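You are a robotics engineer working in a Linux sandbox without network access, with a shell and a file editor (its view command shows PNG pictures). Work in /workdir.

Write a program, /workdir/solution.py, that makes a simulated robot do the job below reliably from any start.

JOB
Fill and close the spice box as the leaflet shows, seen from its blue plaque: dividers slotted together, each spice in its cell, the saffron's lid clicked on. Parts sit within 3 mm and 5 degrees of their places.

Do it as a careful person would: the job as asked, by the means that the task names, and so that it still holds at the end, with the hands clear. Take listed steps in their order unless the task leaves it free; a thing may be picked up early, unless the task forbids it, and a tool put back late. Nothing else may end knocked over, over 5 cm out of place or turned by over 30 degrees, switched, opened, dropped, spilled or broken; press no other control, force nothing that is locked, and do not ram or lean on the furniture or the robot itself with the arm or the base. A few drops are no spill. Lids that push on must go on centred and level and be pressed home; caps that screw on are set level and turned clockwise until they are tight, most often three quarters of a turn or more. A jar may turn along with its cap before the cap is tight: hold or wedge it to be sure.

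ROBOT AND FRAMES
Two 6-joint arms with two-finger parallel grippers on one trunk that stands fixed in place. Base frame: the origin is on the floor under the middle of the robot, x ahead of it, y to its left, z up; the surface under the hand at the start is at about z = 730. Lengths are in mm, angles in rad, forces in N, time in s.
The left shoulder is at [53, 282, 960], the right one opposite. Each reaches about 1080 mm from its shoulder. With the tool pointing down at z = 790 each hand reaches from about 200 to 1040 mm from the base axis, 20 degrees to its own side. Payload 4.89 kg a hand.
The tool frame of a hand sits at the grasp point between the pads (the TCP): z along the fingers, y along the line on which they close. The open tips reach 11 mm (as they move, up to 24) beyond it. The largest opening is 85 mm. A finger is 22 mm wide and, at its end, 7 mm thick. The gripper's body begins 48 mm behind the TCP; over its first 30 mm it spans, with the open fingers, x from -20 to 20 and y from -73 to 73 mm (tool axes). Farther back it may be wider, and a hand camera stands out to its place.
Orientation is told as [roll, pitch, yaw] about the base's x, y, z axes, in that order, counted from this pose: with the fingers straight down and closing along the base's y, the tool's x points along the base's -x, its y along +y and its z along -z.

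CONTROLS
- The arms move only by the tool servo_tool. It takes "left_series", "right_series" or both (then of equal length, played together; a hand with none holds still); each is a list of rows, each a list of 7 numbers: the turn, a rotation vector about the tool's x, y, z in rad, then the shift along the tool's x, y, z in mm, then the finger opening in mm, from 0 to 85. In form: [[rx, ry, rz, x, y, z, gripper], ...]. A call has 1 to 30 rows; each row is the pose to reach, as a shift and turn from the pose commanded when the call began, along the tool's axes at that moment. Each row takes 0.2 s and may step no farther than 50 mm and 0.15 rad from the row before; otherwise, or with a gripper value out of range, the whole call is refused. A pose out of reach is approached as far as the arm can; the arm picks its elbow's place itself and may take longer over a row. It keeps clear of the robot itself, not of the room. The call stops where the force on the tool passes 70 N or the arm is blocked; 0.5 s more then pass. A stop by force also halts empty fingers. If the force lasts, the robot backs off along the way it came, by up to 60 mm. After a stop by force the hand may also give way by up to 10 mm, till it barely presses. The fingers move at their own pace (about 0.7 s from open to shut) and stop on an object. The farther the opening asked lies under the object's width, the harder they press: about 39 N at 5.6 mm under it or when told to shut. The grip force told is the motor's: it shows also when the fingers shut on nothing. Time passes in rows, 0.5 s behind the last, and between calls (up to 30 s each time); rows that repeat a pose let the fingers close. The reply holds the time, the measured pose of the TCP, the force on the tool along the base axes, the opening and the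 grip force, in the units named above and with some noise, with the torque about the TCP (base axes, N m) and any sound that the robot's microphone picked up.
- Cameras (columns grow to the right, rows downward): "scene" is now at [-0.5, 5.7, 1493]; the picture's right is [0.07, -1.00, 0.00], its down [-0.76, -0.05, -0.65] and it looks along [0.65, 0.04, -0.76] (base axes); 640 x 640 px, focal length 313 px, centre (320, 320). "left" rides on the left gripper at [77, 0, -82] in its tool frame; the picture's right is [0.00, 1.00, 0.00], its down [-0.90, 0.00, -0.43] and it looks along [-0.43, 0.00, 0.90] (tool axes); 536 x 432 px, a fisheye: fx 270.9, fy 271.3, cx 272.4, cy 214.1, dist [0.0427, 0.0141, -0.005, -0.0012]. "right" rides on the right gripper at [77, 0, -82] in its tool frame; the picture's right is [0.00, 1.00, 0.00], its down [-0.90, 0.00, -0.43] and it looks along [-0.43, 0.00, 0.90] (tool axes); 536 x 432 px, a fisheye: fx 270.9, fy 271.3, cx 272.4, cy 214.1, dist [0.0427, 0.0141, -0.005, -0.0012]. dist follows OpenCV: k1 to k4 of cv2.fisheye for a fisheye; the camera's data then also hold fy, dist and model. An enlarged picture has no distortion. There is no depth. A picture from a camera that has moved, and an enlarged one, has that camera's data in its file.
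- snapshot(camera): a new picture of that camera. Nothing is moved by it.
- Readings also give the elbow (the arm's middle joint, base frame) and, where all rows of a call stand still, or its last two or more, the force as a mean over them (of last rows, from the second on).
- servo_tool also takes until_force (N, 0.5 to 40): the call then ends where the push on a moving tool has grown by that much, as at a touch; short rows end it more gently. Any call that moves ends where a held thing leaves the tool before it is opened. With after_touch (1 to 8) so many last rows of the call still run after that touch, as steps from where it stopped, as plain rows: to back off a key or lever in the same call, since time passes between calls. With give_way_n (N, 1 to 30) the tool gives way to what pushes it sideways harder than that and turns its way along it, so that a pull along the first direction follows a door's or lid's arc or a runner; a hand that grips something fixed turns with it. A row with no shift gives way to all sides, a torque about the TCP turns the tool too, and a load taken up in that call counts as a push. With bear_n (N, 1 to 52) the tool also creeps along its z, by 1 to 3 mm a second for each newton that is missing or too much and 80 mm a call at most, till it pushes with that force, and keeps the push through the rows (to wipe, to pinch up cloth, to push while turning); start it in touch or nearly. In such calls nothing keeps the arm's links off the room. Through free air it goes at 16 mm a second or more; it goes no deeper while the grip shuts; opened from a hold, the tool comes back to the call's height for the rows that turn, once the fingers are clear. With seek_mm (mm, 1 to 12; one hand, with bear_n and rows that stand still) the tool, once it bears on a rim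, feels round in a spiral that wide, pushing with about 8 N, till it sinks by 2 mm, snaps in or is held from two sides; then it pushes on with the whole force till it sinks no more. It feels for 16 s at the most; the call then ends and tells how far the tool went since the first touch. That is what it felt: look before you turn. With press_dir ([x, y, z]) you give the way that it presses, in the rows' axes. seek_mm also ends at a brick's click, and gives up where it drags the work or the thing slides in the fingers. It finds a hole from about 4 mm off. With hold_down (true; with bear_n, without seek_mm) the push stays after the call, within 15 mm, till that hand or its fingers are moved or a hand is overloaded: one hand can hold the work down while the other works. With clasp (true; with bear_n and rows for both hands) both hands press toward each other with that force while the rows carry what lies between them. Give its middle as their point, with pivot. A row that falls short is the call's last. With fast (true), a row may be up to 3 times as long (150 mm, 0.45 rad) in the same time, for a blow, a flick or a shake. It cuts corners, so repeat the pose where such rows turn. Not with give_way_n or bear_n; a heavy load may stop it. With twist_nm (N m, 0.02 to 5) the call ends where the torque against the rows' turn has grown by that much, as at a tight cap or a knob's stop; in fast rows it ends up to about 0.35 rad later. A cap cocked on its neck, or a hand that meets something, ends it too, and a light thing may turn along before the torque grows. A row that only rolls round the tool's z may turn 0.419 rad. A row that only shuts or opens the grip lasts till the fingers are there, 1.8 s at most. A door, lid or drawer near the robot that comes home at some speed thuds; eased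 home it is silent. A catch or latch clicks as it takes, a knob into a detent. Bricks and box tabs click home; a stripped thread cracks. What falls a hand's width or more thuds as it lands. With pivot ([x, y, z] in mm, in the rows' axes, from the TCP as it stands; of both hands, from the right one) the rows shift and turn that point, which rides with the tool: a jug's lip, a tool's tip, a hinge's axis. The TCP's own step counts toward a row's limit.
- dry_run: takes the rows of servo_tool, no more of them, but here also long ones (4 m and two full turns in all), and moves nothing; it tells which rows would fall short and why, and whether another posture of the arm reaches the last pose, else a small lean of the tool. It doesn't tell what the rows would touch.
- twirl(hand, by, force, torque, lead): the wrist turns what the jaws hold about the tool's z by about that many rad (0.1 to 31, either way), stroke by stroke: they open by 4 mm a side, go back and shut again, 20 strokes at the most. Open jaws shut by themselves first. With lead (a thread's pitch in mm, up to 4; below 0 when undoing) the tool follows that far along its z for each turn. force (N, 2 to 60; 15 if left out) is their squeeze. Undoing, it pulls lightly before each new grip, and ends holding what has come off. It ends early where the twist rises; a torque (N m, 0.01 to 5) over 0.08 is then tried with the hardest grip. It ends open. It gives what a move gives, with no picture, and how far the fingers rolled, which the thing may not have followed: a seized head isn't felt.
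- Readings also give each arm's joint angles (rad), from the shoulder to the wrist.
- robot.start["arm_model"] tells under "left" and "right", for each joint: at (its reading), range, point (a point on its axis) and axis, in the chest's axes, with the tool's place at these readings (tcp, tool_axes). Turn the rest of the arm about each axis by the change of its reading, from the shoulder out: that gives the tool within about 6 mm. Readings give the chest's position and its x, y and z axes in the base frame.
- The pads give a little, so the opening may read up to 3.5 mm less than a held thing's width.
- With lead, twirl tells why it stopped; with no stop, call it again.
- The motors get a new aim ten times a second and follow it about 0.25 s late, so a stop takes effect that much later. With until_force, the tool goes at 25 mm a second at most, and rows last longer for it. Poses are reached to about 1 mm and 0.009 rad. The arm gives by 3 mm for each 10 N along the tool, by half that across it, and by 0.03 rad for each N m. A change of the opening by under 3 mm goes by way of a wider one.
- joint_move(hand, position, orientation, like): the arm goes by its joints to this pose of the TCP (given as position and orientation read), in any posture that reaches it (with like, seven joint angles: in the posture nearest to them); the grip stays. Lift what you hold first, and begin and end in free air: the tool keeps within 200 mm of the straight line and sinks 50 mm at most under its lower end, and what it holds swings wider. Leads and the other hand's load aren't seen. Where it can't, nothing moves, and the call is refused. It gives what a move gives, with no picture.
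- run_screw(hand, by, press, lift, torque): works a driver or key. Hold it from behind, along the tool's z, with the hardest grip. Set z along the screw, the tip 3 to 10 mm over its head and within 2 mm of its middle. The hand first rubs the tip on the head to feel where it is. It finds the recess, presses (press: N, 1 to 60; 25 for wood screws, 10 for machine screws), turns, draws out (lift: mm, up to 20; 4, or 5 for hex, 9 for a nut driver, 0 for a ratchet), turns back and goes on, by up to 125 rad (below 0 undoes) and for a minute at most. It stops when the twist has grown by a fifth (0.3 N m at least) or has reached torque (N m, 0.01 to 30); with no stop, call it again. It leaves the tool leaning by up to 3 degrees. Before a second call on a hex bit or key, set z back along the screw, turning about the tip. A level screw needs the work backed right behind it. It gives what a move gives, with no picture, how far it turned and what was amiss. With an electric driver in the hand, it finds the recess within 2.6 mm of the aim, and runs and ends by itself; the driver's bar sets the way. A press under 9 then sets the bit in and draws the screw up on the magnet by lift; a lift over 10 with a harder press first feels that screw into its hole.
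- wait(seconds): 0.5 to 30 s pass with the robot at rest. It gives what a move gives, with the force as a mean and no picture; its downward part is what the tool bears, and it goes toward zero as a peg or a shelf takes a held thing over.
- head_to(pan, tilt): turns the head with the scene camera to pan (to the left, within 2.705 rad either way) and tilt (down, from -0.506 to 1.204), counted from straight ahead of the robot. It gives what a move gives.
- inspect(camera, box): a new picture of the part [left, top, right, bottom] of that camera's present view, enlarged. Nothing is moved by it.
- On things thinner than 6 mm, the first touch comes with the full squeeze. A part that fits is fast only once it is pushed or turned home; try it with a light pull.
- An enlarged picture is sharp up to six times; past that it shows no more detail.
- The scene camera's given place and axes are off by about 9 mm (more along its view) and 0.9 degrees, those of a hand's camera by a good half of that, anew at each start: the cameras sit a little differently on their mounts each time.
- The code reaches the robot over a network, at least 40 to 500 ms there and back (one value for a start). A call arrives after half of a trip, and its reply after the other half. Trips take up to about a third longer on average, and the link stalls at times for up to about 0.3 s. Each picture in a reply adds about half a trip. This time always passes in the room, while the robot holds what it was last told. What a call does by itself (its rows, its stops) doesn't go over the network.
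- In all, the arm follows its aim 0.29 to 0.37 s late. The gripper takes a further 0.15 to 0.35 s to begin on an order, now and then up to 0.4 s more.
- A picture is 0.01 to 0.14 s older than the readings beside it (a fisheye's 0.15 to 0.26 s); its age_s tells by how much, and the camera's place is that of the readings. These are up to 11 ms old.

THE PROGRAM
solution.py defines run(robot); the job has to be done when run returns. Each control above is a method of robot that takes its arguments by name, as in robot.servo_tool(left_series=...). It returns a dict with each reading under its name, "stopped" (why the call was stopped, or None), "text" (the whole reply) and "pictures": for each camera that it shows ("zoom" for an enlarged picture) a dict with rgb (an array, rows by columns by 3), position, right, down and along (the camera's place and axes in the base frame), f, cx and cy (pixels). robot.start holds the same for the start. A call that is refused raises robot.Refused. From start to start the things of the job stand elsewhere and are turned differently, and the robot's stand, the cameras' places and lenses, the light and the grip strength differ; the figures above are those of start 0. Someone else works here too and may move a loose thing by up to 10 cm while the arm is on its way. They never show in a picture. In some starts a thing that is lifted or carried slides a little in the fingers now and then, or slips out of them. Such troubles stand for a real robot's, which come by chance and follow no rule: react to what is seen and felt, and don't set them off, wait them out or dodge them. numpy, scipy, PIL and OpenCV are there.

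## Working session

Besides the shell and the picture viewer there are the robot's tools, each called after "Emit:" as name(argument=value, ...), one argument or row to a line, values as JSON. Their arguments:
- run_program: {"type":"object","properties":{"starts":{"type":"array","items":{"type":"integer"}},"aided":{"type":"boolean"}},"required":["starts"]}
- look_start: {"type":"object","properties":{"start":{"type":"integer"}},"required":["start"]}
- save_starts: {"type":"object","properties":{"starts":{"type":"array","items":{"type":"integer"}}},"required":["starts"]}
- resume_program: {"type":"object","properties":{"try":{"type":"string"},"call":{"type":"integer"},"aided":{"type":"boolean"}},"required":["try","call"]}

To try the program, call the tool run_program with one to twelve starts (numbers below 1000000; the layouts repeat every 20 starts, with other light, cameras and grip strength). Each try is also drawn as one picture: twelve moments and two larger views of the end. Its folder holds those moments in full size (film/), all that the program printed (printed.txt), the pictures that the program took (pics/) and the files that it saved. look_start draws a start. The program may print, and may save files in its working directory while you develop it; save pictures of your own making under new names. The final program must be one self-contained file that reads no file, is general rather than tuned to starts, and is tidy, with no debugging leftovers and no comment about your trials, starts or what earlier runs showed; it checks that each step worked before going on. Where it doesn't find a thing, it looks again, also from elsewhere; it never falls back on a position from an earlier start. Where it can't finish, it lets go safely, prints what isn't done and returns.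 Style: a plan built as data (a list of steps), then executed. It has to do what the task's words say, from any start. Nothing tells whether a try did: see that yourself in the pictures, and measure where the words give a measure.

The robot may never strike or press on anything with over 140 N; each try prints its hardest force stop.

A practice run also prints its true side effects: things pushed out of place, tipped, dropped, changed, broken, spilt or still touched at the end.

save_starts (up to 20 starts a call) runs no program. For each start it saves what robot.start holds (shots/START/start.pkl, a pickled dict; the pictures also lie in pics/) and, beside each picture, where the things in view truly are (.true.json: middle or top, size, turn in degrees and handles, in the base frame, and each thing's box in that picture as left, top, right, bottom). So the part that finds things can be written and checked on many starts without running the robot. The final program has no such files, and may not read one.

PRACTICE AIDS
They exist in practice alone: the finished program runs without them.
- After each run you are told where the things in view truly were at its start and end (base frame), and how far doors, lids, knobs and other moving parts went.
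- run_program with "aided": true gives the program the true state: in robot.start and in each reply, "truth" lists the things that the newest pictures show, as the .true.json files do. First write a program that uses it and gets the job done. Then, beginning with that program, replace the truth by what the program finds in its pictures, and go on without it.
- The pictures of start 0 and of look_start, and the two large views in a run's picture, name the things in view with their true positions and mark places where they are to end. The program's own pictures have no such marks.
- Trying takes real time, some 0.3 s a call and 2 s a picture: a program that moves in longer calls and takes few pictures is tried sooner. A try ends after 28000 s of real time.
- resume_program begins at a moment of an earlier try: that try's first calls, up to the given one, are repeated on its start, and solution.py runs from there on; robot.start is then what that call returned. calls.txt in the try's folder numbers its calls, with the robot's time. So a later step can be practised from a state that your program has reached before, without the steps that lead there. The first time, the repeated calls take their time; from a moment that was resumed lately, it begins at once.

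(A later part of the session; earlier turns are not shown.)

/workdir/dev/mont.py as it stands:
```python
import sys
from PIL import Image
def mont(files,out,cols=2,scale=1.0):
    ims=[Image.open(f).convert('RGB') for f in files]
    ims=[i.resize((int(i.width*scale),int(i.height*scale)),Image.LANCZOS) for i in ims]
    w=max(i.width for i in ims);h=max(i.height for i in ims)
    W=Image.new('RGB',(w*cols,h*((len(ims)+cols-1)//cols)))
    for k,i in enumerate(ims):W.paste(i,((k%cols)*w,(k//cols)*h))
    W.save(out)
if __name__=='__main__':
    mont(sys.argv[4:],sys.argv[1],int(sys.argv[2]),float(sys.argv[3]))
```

Emit:
run_program(
  starts=[39,40,41,44,45,46,47,48,49,50,51,52],
  aided=true,
)

```text
start 39: the program ran to its end; ended at 1221 s after 603 calls; force stops 0; side effects: none; picture: runs/016_start39/film.png
truly, at the start (base frame, mm): spice box middle [720.0, 52.0, 748.0], turned -89.0 degrees; dark divider middle [601.0, 361.0, 750.0], turned -96.0 degrees; dark divider middle [630.0, 358.0, 750.0], turned -96.0 degrees; pale divider middle [660.0, 355.0, 750.0], turned -96.0 degrees; pale divider middle [690.0, 352.0, 750.0], turned -96.0 degrees; turmeric cup middle [706.0, -292.0, 753.0], turned -56.0 degrees; chilli cup middle [922.0, -294.0, 753.0], turned 143.0 degrees; cumin cup middle [693.0, -129.0, 753.0], turned 142.0 degrees; cardamom cup middle [560.0, 180.0, 753.0], turned -58.0 degrees; saffron cup middle [794.0, -110.0, 753.0], turned 72.0 degrees; salt cup middle [449.0, -44.0, 753.0], turned 175.0 degrees; nigella cup middle [526.0, -157.0, 753.0], turned -174.0 degrees; rose petal cup middle [574.0, -11.0, 753.0], turned -97.0 degrees; sumac cup middle [538.0, 70.0, 753.0], turned 83.0 degrees; spice box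 lid middle [930.0, 336.0, 761.0], turned -60.0 degrees; saffron cup lid middle [874.0, -6.0, 736.0], turned -91.0 degrees
truly, at the end (base frame, mm): spice box middle [720.0, 53.0, 748.0], turned -89.0 degrees; dark divider middle [750.0, 53.0, 752.0], turned 91.0 degrees; dark divider middle [691.0, 52.0, 752.0], turned 91.0 degrees; pale divider middle [720.0, 82.0, 752.0], turned -179.0 degrees; pale divider middle [721.0, 23.0, 752.0], turned -179.0 degrees; turmeric cup middle [660.0, 110.0, 760.0], turned -100.0 degrees; chilli cup middle [661.0, 52.0, 760.0], turned 99.0 degrees; cumin cup middle [662.0, -7.0, 760.0], turned 99.0 degrees; cardamom cup middle [719.0, 112.0, 760.0], turned -101.0 degrees; saffron cup middle [720.0, 54.0, 760.0], turned 52.0 degrees; salt cup middle [721.0, -7.0, 760.0], turned 131.0 degrees; nigella cup middle [778.0, 113.0, 760.0], turned 142.0 degrees; rose petal cup middle [779.0, 54.0, 760.0], turned -142.0 degrees; sumac cup middle [780.0, -5.0, 760.0], turned 39.0 degrees; spice box lid middle [721.0, 52.0, 791.0], turned -89.0 degrees; saffron cup lid middle [720.0, 54.0, 780.0], turned -135.0 degrees
The box is filled and closed.

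start 40: the program ran to its end; ended at 244 s after 103 calls; force stops 0; side effects: none; picture: runs/016_start40/film.png
truly, at the start (base frame, mm): spice box middle [619.0, 70.0, 748.0], turned -90.0 degrees; dark divider middle [423.0, 343.0, 750.0], turned -129.0 degrees; dark divider middle [447.0, 324.0, 750.0], turned -129.0 degrees; pale divider middle [470.0, 305.0, 750.0], turned -129.0 degrees; pale divider middle [494.0, 287.0, 750.0], turned -129.0 degrees; turmeric cup middle [597.0, -240.0, 753.0], turned 123.0 degrees; chilli cup middle [593.0, -316.0, 753.0], turned 83.0 degrees; cumin cup middle [446.0, -164.0, 753.0], turned 38.0 degrees; cardamom cup middle [544.0, -104.0, 753.0], turned -25.0 degrees; saffron cup middle [498.0, -242.0, 753.0], turned -6.0 degrees; salt cup middle [725.0, -104.0, 753.0], turned 179.0 degrees; nigella cup middle [445.0, 116.0, 753.0], turned 5.0 degrees; rose petal cup middle [766.0, 175.0, 753.0], turned -20.0 degrees; sumac cup middle [672.0, -174.0, 753.0], turned -5.0 degrees; spice box lid middle [810.0, 358.0, 761.0], turned -87.0 degrees; saffron cup lid middle [718.0, -289.0, 736.0], turned 111.0 degrees
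truly, at the end (base frame, mm): spice box middle [619.0, 70.0, 748.0], turned -90.0 degrees; dark divider middle [649.0, 70.0, 752.0], turned 90.0 degrees; dark divider middle [605.0, 82.0, 768.0], turned 102.0 degrees; pale divider middle [470.0, 305.0, 750.0], turned -129.0 degrees; pale divider middle [494.0, 286.0, 750.0], turned -129.0 degrees; turmeric cup middle [597.0, -240.0, 753.0], turned 123.0 degrees; chilli cup middle [593.0, -316.0, 753.0], turned 83.0 degrees; cumin cup middle [446.0, -164.0, 753.0], turned 38.0 degrees; cardamom cup middle [544.0, -104.0, 753.0], turned -25.0 degrees; saffron cup middle [498.0, -242.0, 753.0], turned -6.0 degrees; salt cup middle [725.0, -104.0, 753.0], turned 179.0 degrees; nigella cup middle [445.0, 116.0, 753.0], turned 5.0 degrees; rose petal cup middle [766.0, 175.0, 753.0], turned -20.0 degrees; sumac cup middle [672.0, -174.0, 753.0], turned -5.0 degrees; spice box lid middle [810.0, 358.0, 761.0], turned -87.0 degrees; saffron cup lid middle [718.0, -289.0, 736.0], turned 111.0 degrees
fit the near dark divider: the part slipped out of the fingers
fit the near dark divider: the divider 2 is not to be seen
fit the near dark divider: the divider 2 is not to be seen
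fit the near dark divider: the divider 2 is not to be seen
fit the near dark divider: the divider 2 is not to be seen
Not done: fit the near dark divider; fit the left pale divider; fit the right pale divider; find the spices; put the sumac in its cell; put the rose in its cell; put the nigella in its cell; put the salt in its cell; put the saffron in its cell; put the cardamom in its cell; put the cumin in its cell; put the chilli in its cell; put the turmeric in its cell; click the saffron's lid on; centre the cups; close the box

start 41: the program ran to its end; ended at 1162 s after 613 calls; force stops 0; side effects: none; picture: runs/016_start41/film.png
truly, at the start (base frame, mm): spice box middle [658.0, 77.0, 748.0], turned -86.0 degrees; dark divider middle [601.0, 347.0, 750.0], turned -110.0 degrees; dark divider middle [629.0, 337.0, 750.0], turned -110.0 degrees; pale divider middle [657.0, 327.0, 750.0], turned -110.0 degrees; pale divider middle [686.0, 316.0, 750.0], turned -110.0 degrees; turmeric cup middle [490.0, -159.0, 753.0], turned 152.0 degrees; chilli cup middle [813.0, -126.0, 753.0], turned 100.0 degrees; cumin cup middle [728.0, -263.0, 753.0], turned -58.0 degrees; cardamom cup middle [630.0, -217.0, 753.0], turned 111.0 degrees; saffron cup middle [626.0, -93.0, 753.0], turned 96.0 degrees; salt cup middle [478.0, -68.0, 753.0], turned 153.0 degrees; nigella cup middle [497.0, 122.0, 753.0], turned -89.0 degrees; rose petal cup middle [421.0, -246.0, 753.0], turned -179.0 degrees; sumac cup middle [716.0, -134.0, 753.0], turned -180.0 degrees; spice box lid middle [864.0, 354.0, 761.0], turned -10.0 degrees; saffron cup lid middle [825.0, 69.0, 736.0], turned -67.0 degrees
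truly, at the end (base frame, mm): spice box middle [658.0, 77.0, 748.0], turned -86.0 degrees; dark divider middle [688.0, 80.0, 752.0], turned 95.0 degrees; dark divider middle [629.0, 75.0, 752.0], turned 95.0 degrees; pale divider middle [656.0, 107.0, 752.0], turned -175.0 degrees; pale divider middle [661.0, 48.0, 752.0], turned -176.0 degrees; turmeric cup middle [596.0, 133.0, 760.0], turned 111.0 degrees; chilli cup middle [599.0, 73.0, 760.0], turned 59.0 degrees; cumin cup middle [604.0, 15.0, 760.0], turned -97.0 degrees; cardamom cup middle [654.0, 137.0, 760.0], turned 70.0 degrees; saffron cup middle [659.0, 77.0, 760.0], turned 58.0 degrees; salt cup middle [662.0, 18.0, 760.0], turned 118.0 degrees; nigella cup middle [712.0, 141.0, 760.0], turned -129.0 degrees; rose petal cup middle [718.0, 83.0, 760.0], turned 140.0 degrees; sumac cup middle [721.0, 23.0, 760.0], turned 140.0 degrees; spice box lid middle [658.0, 78.0, 791.0], turned 4.0 degrees; saffron cup lid middle [659.0, 77.0, 780.0], turned -108.0 degrees
The box is filled and closed.

start 44: the program ran to its end; ended at 1019 s after 514 calls; force stops 0; side effects: none; picture: runs/016_start44/film.png
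truly, at the start (base frame, mm): spice box middle [574.0, 117.0, 748.0], turned -91.0 degrees; dark divider middle [444.0, 338.0, 750.0], turned -59.0 degrees; dark divider middle [470.0, 354.0, 750.0], turned -59.0 degrees; pale divider middle [496.0, 369.0, 750.0], turned -59.0 degrees; pale divider middle [521.0, 384.0, 750.0], turned -59.0 degrees; turmeric cup middle [612.0, -132.0, 753.0], turned -12.0 degrees; chilli cup middle [524.0, -45.0, 753.0], turned -28.0 degrees; cumin cup middle [337.0, -174.0, 753.0], turned -179.0 degrees; cardamom cup middle [270.0, 44.0, 753.0], turned -76.0 degrees; saffron cup middle [724.0, -224.0, 753.0], turned 84.0 degrees; salt cup middle [640.0, -46.0, 753.0], turned -94.0 degrees; nigella cup middle [513.0, -152.0, 753.0], turned -109.0 degrees; rose petal cup middle [422.0, 76.0, 753.0], turned 60.0 degrees; sumac cup middle [529.0, -256.0, 753.0], turned -43.0 degrees; spice box lid middle [821.0, 360.0, 761.0], turned 98.0 degrees; saffron cup lid middle [728.0, 48.0, 736.0], turned 95.0 degrees
truly, at the end (base frame, mm): spice box middle [572.0, 116.0, 748.0], turned -91.0 degrees; dark divider middle [602.0, 116.0, 752.0], turned 89.0 degrees; dark divider middle [544.0, 117.0, 752.0], turned 89.0 degrees; pale divider middle [574.0, 146.0, 752.0], turned -1.0 degrees; pale divider middle [572.0, 87.0, 752.0], turned -1.0 degrees; turmeric cup middle [515.0, 177.0, 760.0], turned 32.0 degrees; chilli cup middle [513.0, 118.0, 760.0], turned -13.0 degrees; cumin cup middle [511.0, 58.0, 760.0], turned -135.0 degrees; cardamom cup middle [574.0, 175.0, 760.0], turned -33.0 degrees; saffron cup middle [574.0, 117.0, 760.0], turned 128.0 degrees; salt cup middle [571.0, 57.0, 760.0], turned -106.0 degrees; nigella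 cup middle [633.0, 173.0, 760.0], turned -65.0 degrees; rose petal cup middle [632.0, 114.0, 760.0], turned 103.0 degrees; sumac cup middle [629.0, 55.0, 760.0], turned 0.0 degrees; spice box lid middle [572.0, 116.0, 791.0], turned 89.0 degrees; saffron cup lid middle [574.0, 117.0, 780.0], turned 138.0 degrees
The box is filled and closed.

start 45: the program ran to its end; ended at 1418 s after 619 calls; force stops 0; side effects: none; picture: runs/016_start45/film.png
truly, at the start (base frame, mm): spice box middle [590.0, 115.0, 748.0], turned -94.0 degrees; dark divider middle [591.0, 365.0, 750.0], turned -75.0 degrees; dark divider middle [620.0, 373.0, 750.0], turned -75.0 degrees; pale divider middle [649.0, 380.0, 750.0], turned -75.0 degrees; pale divider middle [678.0, 388.0, 750.0], turned -75.0 degrees; turmeric cup middle [495.0, -160.0, 753.0], turned 11.0 degrees; chilli cup middle [764.0, -149.0, 753.0], turned -95.0 degrees; cumin cup middle [780.0, 54.0, 753.0], turned 134.0 degrees; cardamom cup middle [571.0, -146.0, 753.0], turned -180.0 degrees; saffron cup middle [974.0, -238.0, 753.0], turned 82.0 degrees; salt cup middle [516.0, -70.0, 753.0], turned 88.0 degrees; nigella cup middle [659.0, -251.0, 753.0], turned -129.0 degrees; rose petal cup middle [760.0, -60.0, 753.0], turned -82.0 degrees; sumac cup middle [836.0, -211.0, 753.0], turned 169.0 degrees; spice box lid middle [946.0, 397.0, 761.0], turned 160.0 degrees; saffron cup lid middle [754.0, 145.0, 736.0], turned -87.0 degrees
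truly, at the end (base frame, mm): spice box middle [590.0, 114.0, 748.0], turned -94.0 degrees; dark divider middle [620.0, 112.0, 752.0], turned 87.0 degrees; dark divider middle [561.0, 115.0, 752.0], turned 86.0 degrees; pale divider middle [592.0, 143.0, 752.0], turned -4.0 degrees; pale divider middle [588.0, 84.0, 752.0], turned -4.0 degrees; turmeric cup middle [534.0, 176.0, 760.0], turned 53.0 degrees; chilli cup middle [531.0, 117.0, 760.0], turned -59.0 degrees; cumin cup middle [527.0, 59.0, 760.0], turned 145.0 degrees; cardamom cup middle [593.0, 173.0, 760.0], turned -137.0 degrees; saffron cup middle [590.0, 114.0, 760.0], turned 122.0 degrees; salt cup middle [586.0, 54.0, 760.0], turned 116.0 degrees; nigella cup middle [652.0, 168.0, 760.0], turned -88.0 degrees; rose petal cup middle [649.0, 110.0, 760.0], turned -107.0 degrees; sumac cup middle [645.0, 50.0, 760.0], turned -150.0 degrees; spice box lid middle [591.0, 114.0, 791.0], turned 177.0 degrees; saffron cup lid middle [590.0, 114.0, 780.0], turned -39.0 degrees
put the salt in its cell: the part slipped out of the fingers
put the cardamom in its cell: the part slipped out of the fingers
put the cumin in its cell: the part slipped out of the fingers
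The box is filled and closed.

start 46: the program ran to its end; ended at 1199 s after 554 calls; force stops 0; side effects: none; picture: runs/016_start46/film.png
truly, at the start (base frame, mm): spice box middle [431.0, 189.0, 748.0], turned 3.0 degrees; dark divider middle [457.0, 423.0, 750.0], turned -73.0 degrees; dark divider middle [485.0, 432.0, 750.0], turned -73.0 degrees; pale divider middle [514.0, 441.0, 750.0], turned -73.0 degrees; pale divider middle [543.0, 449.0, 750.0], turned -73.0 degrees; turmeric cup middle [545.0, 15.0, 753.0], turned 145.0 degrees; chilli cup middle [446.0, 13.0, 753.0], turned 93.0 degrees; cumin cup middle [735.0, -137.0, 753.0], turned 9.0 degrees; cardamom cup middle [711.0, 250.0, 753.0], turned -5.0 degrees; saffron cup middle [784.0, -227.0, 753.0], turned 41.0 degrees; salt cup middle [635.0, 47.0, 753.0], turned 55.0 degrees; nigella cup middle [637.0, 154.0, 753.0], turned -71.0 degrees; rose petal cup middle [724.0, 124.0, 753.0], turned -9.0 degrees; sumac cup middle [491.0, -172.0, 753.0], turned -42.0 degrees; spice box lid middle [822.0, 437.0, 761.0], turned -130.0 degrees; saffron cup lid middle [740.0, 35.0, 736.0], turned 149.0 degrees
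truly, at the end (base frame, mm): spice box middle [430.0, 189.0, 748.0], turned 3.0 degrees; dark divider middle [428.0, 219.0, 752.0], turned 3.0 degrees; dark divider middle [432.0, 160.0, 752.0], turned 3.0 degrees; pale divider middle [401.0, 188.0, 752.0], turned -87.0 degrees; pale divider middle [460.0, 191.0, 752.0], turned -87.0 degrees; turmeric cup middle [375.0, 127.0, 760.0], turned 103.0 degrees; chilli cup middle [432.0, 131.0, 760.0], turned 51.0 degrees; cumin cup middle [491.0, 135.0, 760.0], turned -32.0 degrees; cardamom cup middle [371.0, 187.0, 760.0], turned -47.0 degrees; saffron cup middle [430.0, 189.0, 760.0], turned 89.0 degrees; salt cup middle [488.0, 192.0, 760.0], turned 103.0 degrees; nigella cup middle [367.0, 246.0, 760.0], turned -28.0 degrees; rose petal cup middle [426.0, 248.0, 760.0], turned 74.0 degrees; sumac cup middle [485.0, 250.0, 760.0], turned 10.0 degrees; spice box lid middle [430.0, 189.0, 791.0], turned -87.0 degrees; saffron cup lid middle [430.0, 189.0, 780.0], turned 106.0 degrees
The box is filled and closed.

start 47: the program ran to its end; ended at 1046 s after 552 calls; force stops 0; side effects: none; picture: runs/016_start47/film.png
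truly, at the start (base frame, mm): spice box middle [666.0, 37.0, 748.0], turned -89.0 degrees; dark divider middle [507.0, 251.0, 750.0], turned -83.0 degrees; dark divider middle [537.0, 254.0, 750.0], turned -83.0 degrees; pale divider middle [567.0, 258.0, 750.0], turned -83.0 degrees; pale divider middle [596.0, 261.0, 750.0], turned -83.0 degrees; turmeric cup middle [601.0, -250.0, 753.0], turned 38.0 degrees; chilli cup middle [579.0, -134.0, 753.0], turned 43.0 degrees; cumin cup middle [781.0, -368.0, 753.0], turned -85.0 degrees; cardamom cup middle [453.0, -336.0, 753.0], turned 71.0 degrees; saffron cup middle [801.0, -188.0, 753.0], turned 96.0 degrees; salt cup middle [488.0, 57.0, 753.0], turned -115.0 degrees; nigella cup middle [686.0, -342.0, 753.0], turned 25.0 degrees; rose petal cup middle [684.0, -118.0, 753.0], turned 134.0 degrees; sumac cup middle [705.0, -227.0, 753.0], turned 65.0 degrees; spice box lid middle [882.0, 284.0, 761.0], turned 159.0 degrees; saffron cup lid middle [826.0, 57.0, 736.0], turned 62.0 degrees
truly, at the end (base frame, mm): spice box middle [665.0, 38.0, 748.0], turned -88.0 degrees; dark divider middle [695.0, 39.0, 752.0], turned -88.0 degrees; dark divider middle [636.0, 38.0, 752.0], turned -88.0 degrees; pale divider middle [665.0, 68.0, 752.0], turned 2.0 degrees; pale divider middle [666.0, 9.0, 752.0], turned 2.0 degrees; turmeric cup middle [604.0, 96.0, 760.0], turned -5.0 degrees; chilli cup middle [605.0, 37.0, 760.0], turned 0.0 degrees; cumin cup middle [607.0, -22.0, 760.0], turned -128.0 degrees; cardamom cup middle [663.0, 98.0, 760.0], turned 28.0 degrees; saffron cup middle [666.0, 38.0, 760.0], turned 53.0 degrees; salt cup middle [666.0, -20.0, 760.0], turned -158.0 degrees; nigella cup middle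 [722.0, 100.0, 760.0], turned -19.0 degrees; rose petal cup middle [724.0, 41.0, 760.0], turned 131.0 degrees; sumac cup middle [726.0, -19.0, 760.0], turned 21.0 degrees; spice box lid middle [666.0, 38.0, 791.0], turned -178.0 degrees; saffron cup lid middle [666.0, 38.0, 780.0], turned 17.0 degrees
The box is filled and closed.

start 48: the program ran to its end; ended at 178 s after 77 calls; force stops 0; side effects: none; picture: runs/016_start48/film.png
truly, at the start (base frame, mm): spice box middle [719.0, 120.0, 748.0], turned -90.0 degrees; dark divider middle [494.0, 386.0, 750.0], turned -127.0 degrees; dark divider middle [518.0, 368.0, 750.0], turned -127.0 degrees; pale divider middle [542.0, 350.0, 750.0], turned -127.0 degrees; pale divider middle [566.0, 332.0, 750.0], turned -127.0 degrees; turmeric cup middle [768.0, -185.0, 753.0], turned 133.0 degrees; chilli cup middle [529.0, 88.0, 753.0], turned -80.0 degrees; cumin cup middle [429.0, -169.0, 753.0], turned -31.0 degrees; cardamom cup middle [861.0, 135.0, 753.0], turned 174.0 degrees; saffron cup middle [876.0, -243.0, 753.0], turned -116.0 degrees; salt cup middle [674.0, -179.0, 753.0], turned -121.0 degrees; nigella cup middle [456.0, -58.0, 753.0], turned 0.0 degrees; rose petal cup middle [601.0, -58.0, 753.0], turned 119.0 degrees; sumac cup middle [844.0, -79.0, 753.0], turned 131.0 degrees; spice box lid middle [870.0, 363.0, 761.0], turned -80.0 degrees; saffron cup lid middle [871.0, 30.0, 736.0], turned 93.0 degrees
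truly, at the end (base frame, mm): spice box middle [719.0, 120.0, 748.0], turned -90.0 degrees; dark divider middle [493.0, 353.0, 748.0], turned -127.0 degrees; dark divider middle [519.0, 367.0, 750.0], turned -127.0 degrees; pale divider middle [542.0, 350.0, 750.0], turned -127.0 degrees; pale divider middle [566.0, 332.0, 750.0], turned -127.0 degrees; turmeric cup middle [768.0, -185.0, 753.0], turned 133.0 degrees; chilli cup middle [529.0, 88.0, 753.0], turned -80.0 degrees; cumin cup middle [429.0, -169.0, 753.0], turned -31.0 degrees; cardamom cup middle [861.0, 135.0, 753.0], turned 174.0 degrees; saffron cup middle [876.0, -243.0, 753.0], turned -116.0 degrees; salt cup middle [674.0, -179.0, 753.0], turned -121.0 degrees; nigella cup middle [456.0, -58.0, 753.0], turned 0.0 degrees; rose petal cup middle [601.0, -58.0, 753.0], turned 119.0 degrees; sumac cup middle [844.0, -79.0, 753.0], turned 131.0 degrees; spice box lid middle [870.0, 363.0, 761.0], turned -80.0 degrees; saffron cup lid middle [871.0, 30.0, 736.0], turned 93.0 degrees
fit the far dark divider: the part slipped out of the fingers
fit the far dark divider: the divider 1 is not to be seen
fit the far dark divider: the divider 1 is not to be seen
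fit the far dark divider: the divider 1 is not to be seen
fit the far dark divider: the divider 1 is not to be seen
Not done: fit the far dark divider; fit the near dark divider; fit the left pale divider; fit the right pale divider; find the spices; put the sumac in its cell; put the rose in its cell; put the nigella in its cell; put the salt in its cell; put the saffron in its cell; put the cardamom in its cell; put the cumin in its cell; put the chilli in its cell; put the turmeric in its cell; click the saffron's lid on; centre the cups; close the box

start 49: the program ran to its end; ended at 282 s after 132 calls; force stops 0; side effects: none; picture: runs/016_start49/film.png
truly, at the start (base frame, mm): spice box middle [589.0, 59.0, 748.0], turned 6.0 degrees; dark divider middle [466.0, 305.0, 750.0], turned -88.0 degrees; dark divider middle [496.0, 306.0, 750.0], turned -88.0 degrees; pale divider middle [526.0, 307.0, 750.0], turned -88.0 degrees; pale divider middle [556.0, 309.0, 750.0], turned -88.0 degrees; turmeric cup middle [774.0, -225.0, 753.0], turned 120.0 degrees; chilli cup middle [579.0, -313.0, 753.0], turned -105.0 degrees; cumin cup middle [421.0, -114.0, 753.0], turned 164.0 degrees; cardamom cup middle [433.0, -26.0, 753.0], turned -102.0 degrees; saffron cup middle [755.0, -44.0, 753.0], turned 22.0 degrees; salt cup middle [557.0, -153.0, 753.0], turned -111.0 degrees; nigella cup middle [679.0, -258.0, 753.0], turned 89.0 degrees; rose petal cup middle [668.0, -113.0, 753.0], turned -138.0 degrees; sumac cup middle [338.0, -108.0, 753.0], turned 39.0 degrees; spice box lid middle [822.0, 336.0, 761.0], turned 89.0 degrees; saffron cup lid middle [758.0, 177.0, 736.0], turned 89.0 degrees
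truly, at the end (base frame, mm): spice box middle [589.0, 59.0, 748.0], turned 6.0 degrees; dark divider middle [586.0, 89.0, 752.0], turned 6.0 degrees; dark divider middle [581.0, 18.0, 756.0], turned 7.0 degrees; pale divider middle [527.0, 308.0, 750.0], turned -88.0 degrees; pale divider middle [557.0, 309.0, 750.0], turned -88.0 degrees; turmeric cup middle [774.0, -225.0, 753.0], turned 120.0 degrees; chilli cup middle [579.0, -313.0, 753.0], turned -105.0 degrees; cumin cup middle [421.0, -114.0, 753.0], turned 164.0 degrees; cardamom cup middle [433.0, -26.0, 753.0], turned -102.0 degrees; saffron cup middle [755.0, -44.0, 753.0], turned 22.0 degrees; salt cup middle [557.0, -153.0, 753.0], turned -111.0 degrees; nigella cup middle [679.0, -258.0, 753.0], turned 89.0 degrees; rose petal cup middle [668.0, -113.0, 753.0], turned -138.0 degrees; sumac cup middle [338.0, -108.0, 753.0], turned 39.0 degrees; spice box lid middle [822.0, 336.0, 761.0], turned 89.0 degrees; saffron cup lid middle [758.0, 177.0, 736.0], turned 89.0 degrees
fit the near dark divider: the part slipped out of the fingers
fit the near dark divider: its top is 17 mm over the box's
fit the near dark divider: the hand met something on its way down
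fit the near dark divider: the hand met something on its way down
fit the near dark divider: the divider 2 is not to be seen
Not done: fit the near dark divider; fit the left pale divider; fit the right pale divider; find the spices; put the sumac in its cell; put the rose in its cell; put the nigella in its cell; put the salt in its cell; put the saffron in its cell; put the cardamom in its cell; put the cumin in its cell; put the chilli in its cell; put the turmeric in its cell; click the saffron's lid on; centre the cups; close the box

start 50: the program ran to its end; ended at 1355 s after 610 calls; force stops 0; side effects: none; picture: runs/016_start50/film.png
truly, at the start (base frame, mm): spice box middle [518.0, 79.0, 748.0], turned -52.0 degrees; dark divider middle [568.0, 350.0, 750.0], turned -102.0 degrees; dark divider middle [597.0, 344.0, 750.0], turned -102.0 degrees; pale divider middle [627.0, 338.0, 750.0], turned -102.0 degrees; pale divider middle [656.0, 331.0, 750.0], turned -102.0 degrees; turmeric cup middle [529.0, -157.0, 753.0], turned -163.0 degrees; chilli cup middle [417.0, -200.0, 753.0], turned -25.0 degrees; cumin cup middle [744.0, -204.0, 753.0], turned -153.0 degrees; cardamom cup middle [615.0, -231.0, 753.0], turned -8.0 degrees; saffron cup middle [867.0, -322.0, 753.0], turned 163.0 degrees; salt cup middle [659.0, -144.0, 753.0], turned 151.0 degrees; nigella cup middle [512.0, -241.0, 753.0], turned 13.0 degrees; rose petal cup middle [759.0, -100.0, 753.0], turned 96.0 degrees; sumac cup middle [777.0, -302.0, 753.0], turned -24.0 degrees; spice box lid middle [850.0, 335.0, 761.0], turned -98.0 degrees; saffron cup lid middle [717.0, 24.0, 736.0], turned -54.0 degrees
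truly, at the end (base frame, mm): spice box middle [517.0, 78.0, 748.0], turned -53.0 degrees; dark divider middle [541.0, 96.0, 752.0], turned 127.0 degrees; dark divider middle [494.0, 60.0, 752.0], turned 127.0 degrees; pale divider middle [499.0, 101.0, 752.0], turned -143.0 degrees; pale divider middle [536.0, 55.0, 752.0], turned -143.0 degrees; turmeric cup middle [433.0, 90.0, 760.0], turned -177.0 degrees; chilli cup middle [471.0, 43.0, 760.0], turned -33.0 degrees; cumin cup middle [506.0, -5.0, 760.0], turned -157.0 degrees; cardamom cup middle [482.0, 124.0, 760.0], turned -15.0 degrees; saffron cup middle [517.0, 78.0, 760.0], turned 155.0 degrees; salt cup middle [551.0, 31.0, 760.0], turned 143.0 degrees; nigella cup middle [528.0, 161.0, 760.0], turned 0.0 degrees; rose petal cup middle [564.0, 113.0, 760.0], turned 89.0 degrees; sumac cup middle [600.0, 67.0, 760.0], turned -31.0 degrees; spice box lid middle [517.0, 78.0, 791.0], turned -53.0 degrees; saffron cup lid middle [517.0, 78.0, 780.0], turned -62.0 degrees
put the nigella in its cell: the part slipped out of the fingers
put the cumin in its cell: the part slipped out of the fingers
put the turmeric in its cell: the part slipped out of the fingers
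The box is filled and closed.

start 51: the program ran to its end; ended at 1287 s after 562 calls; force stops 0; side effects: none; picture: runs/016_start51/film.png
truly, at the start (base frame, mm): spice box middle [608.0, 84.0, 748.0], turned -102.0 degrees; dark divider middle [513.0, 338.0, 750.0], turned -109.0 degrees; dark divider middle [542.0, 329.0, 750.0], turned -109.0 degrees; pale divider middle [570.0, 319.0, 750.0], turned -109.0 degrees; pale divider middle [598.0, 310.0, 750.0], turned -109.0 degrees; turmeric cup middle [566.0, -253.0, 753.0], turned 49.0 degrees; chilli cup middle [476.0, -259.0, 753.0], turned 60.0 degrees; cumin cup middle [650.0, -168.0, 753.0], turned -14.0 degrees; cardamom cup middle [362.0, -211.0, 753.0], turned 45.0 degrees; saffron cup middle [681.0, -90.0, 753.0], turned 177.0 degrees; salt cup middle [501.0, -163.0, 753.0], turned 165.0 degrees; nigella cup middle [405.0, -112.0, 753.0], turned -8.0 degrees; rose petal cup middle [347.0, 83.0, 753.0], turned 121.0 degrees; sumac cup middle [427.0, 56.0, 753.0], turned 89.0 degrees; spice box lid middle [776.0, 350.0, 761.0], turned -98.0 degrees; saffron cup lid middle [576.0, -129.0, 736.0], turned -88.0 degrees
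truly, at the end (base frame, mm): spice box middle [608.0, 83.0, 748.0], turned -103.0 degrees; dark divider middle [638.0, 76.0, 752.0], turned -103.0 degrees; dark divider middle [580.0, 89.0, 752.0], turned -103.0 degrees; pale divider middle [615.0, 111.0, 752.0], turned 167.0 degrees; pale divider middle [602.0, 54.0, 752.0], turned 168.0 degrees; turmeric cup middle [563.0, 152.0, 760.0], turned 81.0 degrees; chilli cup middle [551.0, 95.0, 760.0], turned 88.0 degrees; cumin cup middle [537.0, 38.0, 760.0], turned 19.0 degrees; cardamom cup middle [622.0, 140.0, 760.0], turned 77.0 degrees; saffron cup middle [609.0, 82.0, 760.0], turned 169.0 degrees; salt cup middle [594.0, 24.0, 760.0], turned -163.0 degrees; nigella cup middle [679.0, 127.0, 760.0], turned 60.0 degrees; rose petal cup middle [666.0, 69.0, 760.0], turned 153.0 degrees; sumac cup middle [653.0, 12.0, 760.0], turned 120.0 degrees; spice box lid middle [609.0, 82.0, 791.0], turned -103.0 degrees; saffron cup lid middle [609.0, 82.0, 780.0], turned -56.0 degrees
put the nigella in its cell: the fingers shut to 0 mm, not 49 mm
put the chilli in its cell: the part slipped out of the fingers
The box is filled and closed.

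start 52: the program ran to its end; ended at 1337 s after 581 calls; force stops 0; side effects: none; picture: runs/016_start52/film.png
truly, at the start (base frame, mm): spice box middle [710.0, 137.0, 748.0], turned -101.0 degrees; dark divider middle [506.0, 379.0, 750.0], turned -80.0 degrees; dark divider middle [535.0, 384.0, 750.0], turned -80.0 degrees; pale divider middle [565.0, 390.0, 750.0], turned -80.0 degrees; pale divider middle [595.0, 395.0, 750.0], turned -80.0 degrees; turmeric cup middle [419.0, 34.0, 753.0], turned -82.0 degrees; chilli cup middle [726.0, -156.0, 753.0], turned 153.0 degrees; cumin cup middle [409.0, -175.0, 753.0], turned 50.0 degrees; cardamom cup middle [501.0, 6.0, 753.0], turned -79.0 degrees; saffron cup middle [718.0, -237.0, 753.0], turned 175.0 degrees; salt cup middle [488.0, 232.0, 753.0], turned -163.0 degrees; nigella cup middle [520.0, 135.0, 753.0], turned -169.0 degrees; rose petal cup middle [663.0, -65.0, 753.0], turned -5.0 degrees; sumac cup middle [565.0, -83.0, 753.0], turned -94.0 degrees; spice box lid middle [800.0, 404.0, 761.0], turned -88.0 degrees; saffron cup lid middle [799.0, -53.0, 736.0], turned -142.0 degrees
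truly, at the end (base frame, mm): spice box middle [708.0, 135.0, 748.0], turned -101.0 degrees; dark divider middle [738.0, 130.0, 752.0], turned 79.0 degrees; dark divider middle [680.0, 141.0, 752.0], turned 79.0 degrees; pale divider middle [715.0, 164.0, 752.0], turned -11.0 degrees; pale divider middle [703.0, 106.0, 752.0], turned -10.0 degrees; turmeric cup middle [661.0, 203.0, 760.0], turned -47.0 degrees; chilli cup middle [650.0, 146.0, 760.0], turned -172.0 degrees; cumin cup middle [640.0, 87.0, 760.0], turned 85.0 degrees; cardamom cup middle [720.0, 192.0, 760.0], turned -45.0 degrees; saffron cup middle [709.0, 136.0, 760.0], turned -180.0 degrees; salt cup middle [697.0, 77.0, 760.0], turned -134.0 degrees; nigella cup middle [777.0, 182.0, 760.0], turned -135.0 degrees; rose petal cup middle [766.0, 123.0, 760.0], turned 24.0 degrees; sumac cup middle [755.0, 65.0, 760.0], turned -64.0 degrees; spice box lid middle [709.0, 135.0, 791.0], turned -101.0 degrees; saffron cup lid middle [709.0, 136.0, 780.0], turned -140.0 degrees
click the saffron's lid on: the part slipped out of the fingers
The box is filled and closed.
```

```bash
cd /workdir && for s in 40 48 49; do echo == $s; grep -n -B14 -A6 -m1 TROUBLE runs/016_start$s/dbg.txt | cut -c1-220; done; cat dev/t_seg.py; cat dev/show.py
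```

```text
== 40
67-#67 STEP fit the near dark divider 0
68-#68    play left 5 {} None [648.64 68.94 860.00 -1.576 0.0000 0.0010] 0.60 0.01 0.00 
69-#69    play left 24 {} None [449.14 320.54 879.20 0.892 -0.0020 -0.0040] -0.40 -0.02 39.90 
70-#70    divider fit [446.19 323.51 765.52 0.895 4.70] 0.99 3.98 0.81 -1.13
71-#71    play left 4 {} None [446.52 322.22 859.63 0.892 -0.0020 -0.0040] -0.40 0.01 39.90 
72-#72    divider fit [446.34 323.22 765.48 0.895 4.74] 0.98 3.97 0.91 -1.14
73-#73    play left 7 {} None [446.96 322.31 800.63 0.892 -0.0020 -0.0040] 0.40 -0.04 17.80 
74-#74    play left 3 {} None [446.06 323.51 798.43 0.901 0.0030 0.0040] -0.80 -0.01 17.80 
75-#75    play left 3 {} None [445.96 323.41 798.63 0.892 -0.0020 -0.0040] -0.10 0.02 17.80 
76-#76    play left 9 {'until_force': 4} None [446.16 323.41 766.13 0.892 -0.0020 -0.0040] -0.60 -0.00 17.80 
77-#77    play left 5 {} None [446.16 323.41 766.03 0.892 -0.0020 -0.0040] -0.60 0.00 4.90 
78-#77 held divider 2 [0.0365 -0.256 0.545]
79-#78    play left 7 {} None [446.76 324.61 834.23 0.892 -0.0020 -0.0040] -0.30 0.01 4.90 
80-#79    play left 24 {} stopped in row 24 (left hand): the held thing left the tool; the commanded pose is now the measured one [619.06 70.31 835.23 -1.567 -0.0050 -0.0050] 0.60 0.00 0.10 
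81:#79 TROUBLE the part slipped out of the fingers
82-#80    play left 5 {} None [619.06 70.31 835.23 -1.567 -0.0050 -0.0050] -0.60 0.01 10.90 
83-#81    play left 4 {} None [618.56 70.21 881.13 -1.567 -0.0050 -0.0050] 0.60 -0.01 10.90 
84-#81 STEP fit the near dark divider 1
85-#82    play left 4 {} None [618.56 70.11 881.13 -1.567 -0.0050 -0.0050] 0.10 0.03 40.10 
86-#83    divider fit [612.60 78.17 765.71 -1.461 6.39] 0.61 2.81 0.37 -1.29
87-#84    play left 24 {} None [448.45 321.67 881.62 0.885 0.0020 0.0000] 0.50 -0.01 40.10 
== 48
36-#42 survey [534.00 360.00 -0.628] [874.00 363.00 768.80 0.157]
37-#42 STEP fit the far dark divider 0
38-#43    play left 16 {} None [497.62 385.60 879.97 0.944 0.0000 -0.0020] -0.40 0.02 39.70 
39-#44    divider fit [494.73 387.11 765.59 0.922 4.87] 0.99 3.98 0.88 -1.14
40-#45    play left 4 {} None [494.85 386.23 859.92 0.922 0.0020 0.0000] -0.10 0.03 39.70 
41-#46    divider fit [494.57 386.95 765.38 0.923 4.85] 0.99 3.99 0.97 -1.13
42-#47    play left 7 {} None [494.73 386.13 799.06 0.922 0.0020 0.0000] -0.20 0.03 17.60 
43-#48    play left 3 {} None [494.73 386.13 799.06 0.922 0.0020 0.0000] 0.40 -0.01 17.60 
44-#49    play left 3 {} None [494.33 387.33 799.06 0.922 0.0020 0.0000] 0.00 -0.01 17.60 
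45-#50    play left 9 {'until_force': 4} None [494.43 388.13 766.06 0.922 0.0020 0.0000] -0.10 0.03 17.60 
46-#51    play left 5 {} None [494.33 388.03 766.16 0.921 -0.0030 -0.0050] 1.10 0.03 4.70 
47-#51 held divider 1 [0.719 -0.838 0.783]
48-#52    play left 7 {} None [493.53 387.73 835.16 0.921 0.0000 -0.0020] -0.30 0.02 4.70 
49-#53    play left 13 {} stopped in row 9 (left hand): the held thing left the tool; the commanded pose is now the measured one [494.63 255.03 833.76 1.236 -0.0030 0.0010] 0.20 0.00 0.00 
50:#53 TROUBLE the part slipped out of the fingers
51-#54    play left 5 {} None [494.63 257.13 834.46 1.239 -0.0020 0.0040] 0.20 0.03 10.90 
52-#55    play left 4 {} None [494.63 257.03 880.26 1.239 -0.0020 0.0020] 0.80 -0.02 10.90 
53-#55 STEP fit the far dark divider 1
54-#56    play left 4 {} None [494.63 257.03 880.16 1.239 -0.0020 0.0040] -1.00 -0.01 40.00 
55-#57    divider fit [533.74 341.67 764.81 1.245 4.85] 0.36 1.76 0.47 -1.09
56-#58    play left 9 {} None [497.86 387.91 880.14 0.944 -0.0020 0.0030] -0.10 -0.00 40.00 
== 49
63-#65    play left 1 {} None [585.54 87.60 806.61 0.0990 -0.0050 0.0000] 0.30 0.01 0.00 
64-#65 CHECK divider 0.81
65-#65 STEP fit the near dark divider 0
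66-#66    play left 5 {} None [586.14 87.40 860.71 0.0990 -0.0050 0.0000] -0.80 -0.02 0.00 
67-#67    play left 18 {} None [497.34 305.60 879.91 -1.518 -0.0020 0.0020] 0.50 0.03 39.90 
68-#68    divider fit [495.89 304.67 766.05 -1.531 4.35] 0.97 3.91 0.83 -0.86
69-#69    play left 4 {} None [497.01 305.53 859.97 -1.532 -0.0020 0.0010] 0.40 0.03 39.90 
70-#70    divider fit [496.02 304.72 765.98 -1.531 4.34] 0.96 3.89 0.82 -0.86
71-#71    play left 7 {} None [495.99 304.79 799.97 -1.532 -0.0020 0.0010] 0.10 -0.00 17.70 
72-#72    play left 9 {'until_force': 4} None [497.39 304.69 766.57 -1.532 -0.0020 0.0010] 0.20 -0.01 17.70 
73-#73    play left 5 {} None [497.39 304.69 766.57 -1.532 -0.0020 0.0010] 0.10 0.03 4.70 
74-#73 held divider 2 [0.0782 -1.362 0.587]
75-#74    play left 7 {} None [496.99 305.49 833.57 -1.532 -0.0020 0.0000] -0.30 0.00 4.70 
76-#75    play left 18 {} stopped in row 8 (left hand): the held thing left the tool; the commanded pose is now the measured one [531.29 213.19 834.37 -0.916 0.0050 0.0000] 1.00 -0.09 0.00 
77:#75 TROUBLE the part slipped out of the fingers
78-#76    play left 5 {} None [530.29 214.79 834.47 -0.934 0.0050 0.0000] -0.20 -0.02 10.80 
79-#77    play left 4 {} None [530.49 214.59 879.27 -0.934 0.0050 0.0000] 0.00 0.02 10.80 
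80-#77 STEP fit the near dark divider 1
81-#78    play left 4 {} None [530.59 214.39 879.37 -0.934 0.0050 0.0000] 0.10 0.02 40.00 
82-#79    divider fit [556.40 183.97 766.55 -0.829 5.09] 0.41 1.85 0.29 -1.02
83-#80    play left 10 {} None [498.06 306.75 879.81 -1.534 -0.0020 -0.0020] 1.30 -0.01 40.00 
import sys;sys.path.insert(0,'dev')
from lib import *
G=env('abcde');globals().update(G)
d=sys.argv[1];L=getlog(d);a,b=int(sys.argv[2]),int(sys.argv[3]);key=sys.argv[4] if len(sys.argv)>4 else None
for i in range(a,b+1):
    n,kw,r=L[i]
    if n=='servo_tool':
        s=[k for k in kw if k.endswith('series')][0];h=s[:-7];o={k:v for k,v in kw.items() if k!=s};A=tool_axes(*r[h+'_orientation'][::-1])
        print(i,h[0],len(kw[s]),*[f'{k[:4]}{v}' for k,v in o.items()],'STOP' if r['stopped'] else '',r[h+'_position'],np.round(r[h+'_orientation'],3).tolist(),'F',np.round(r[h+'_contact_force']@A,1),'T',r[h+'_wrist_torque']@A,r[h+'_width'],r.get('heard') or '',round(r[h+'_gripper_force']))
    if key and r.get('truth'):
        p=np.array(L[i][2].get('left_position',[0,0,0]))
        print('   ',i,[(t['centre'],t['yaw'],t['tilt']) for t in r['truth'] if key in t['name']])
import sys
sys.path.insert(0,'/workdir/dev')
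from lib import *
from mont import mont
d=sys.argv[1];L=getlog(d)
cols=int(sys.argv[2]);sc=float(sys.argv[3])
mont([picfile(d,L,int(i)) for i in sys.argv[4:]],'/workdir/tmp/m.png',cols,sc)
```

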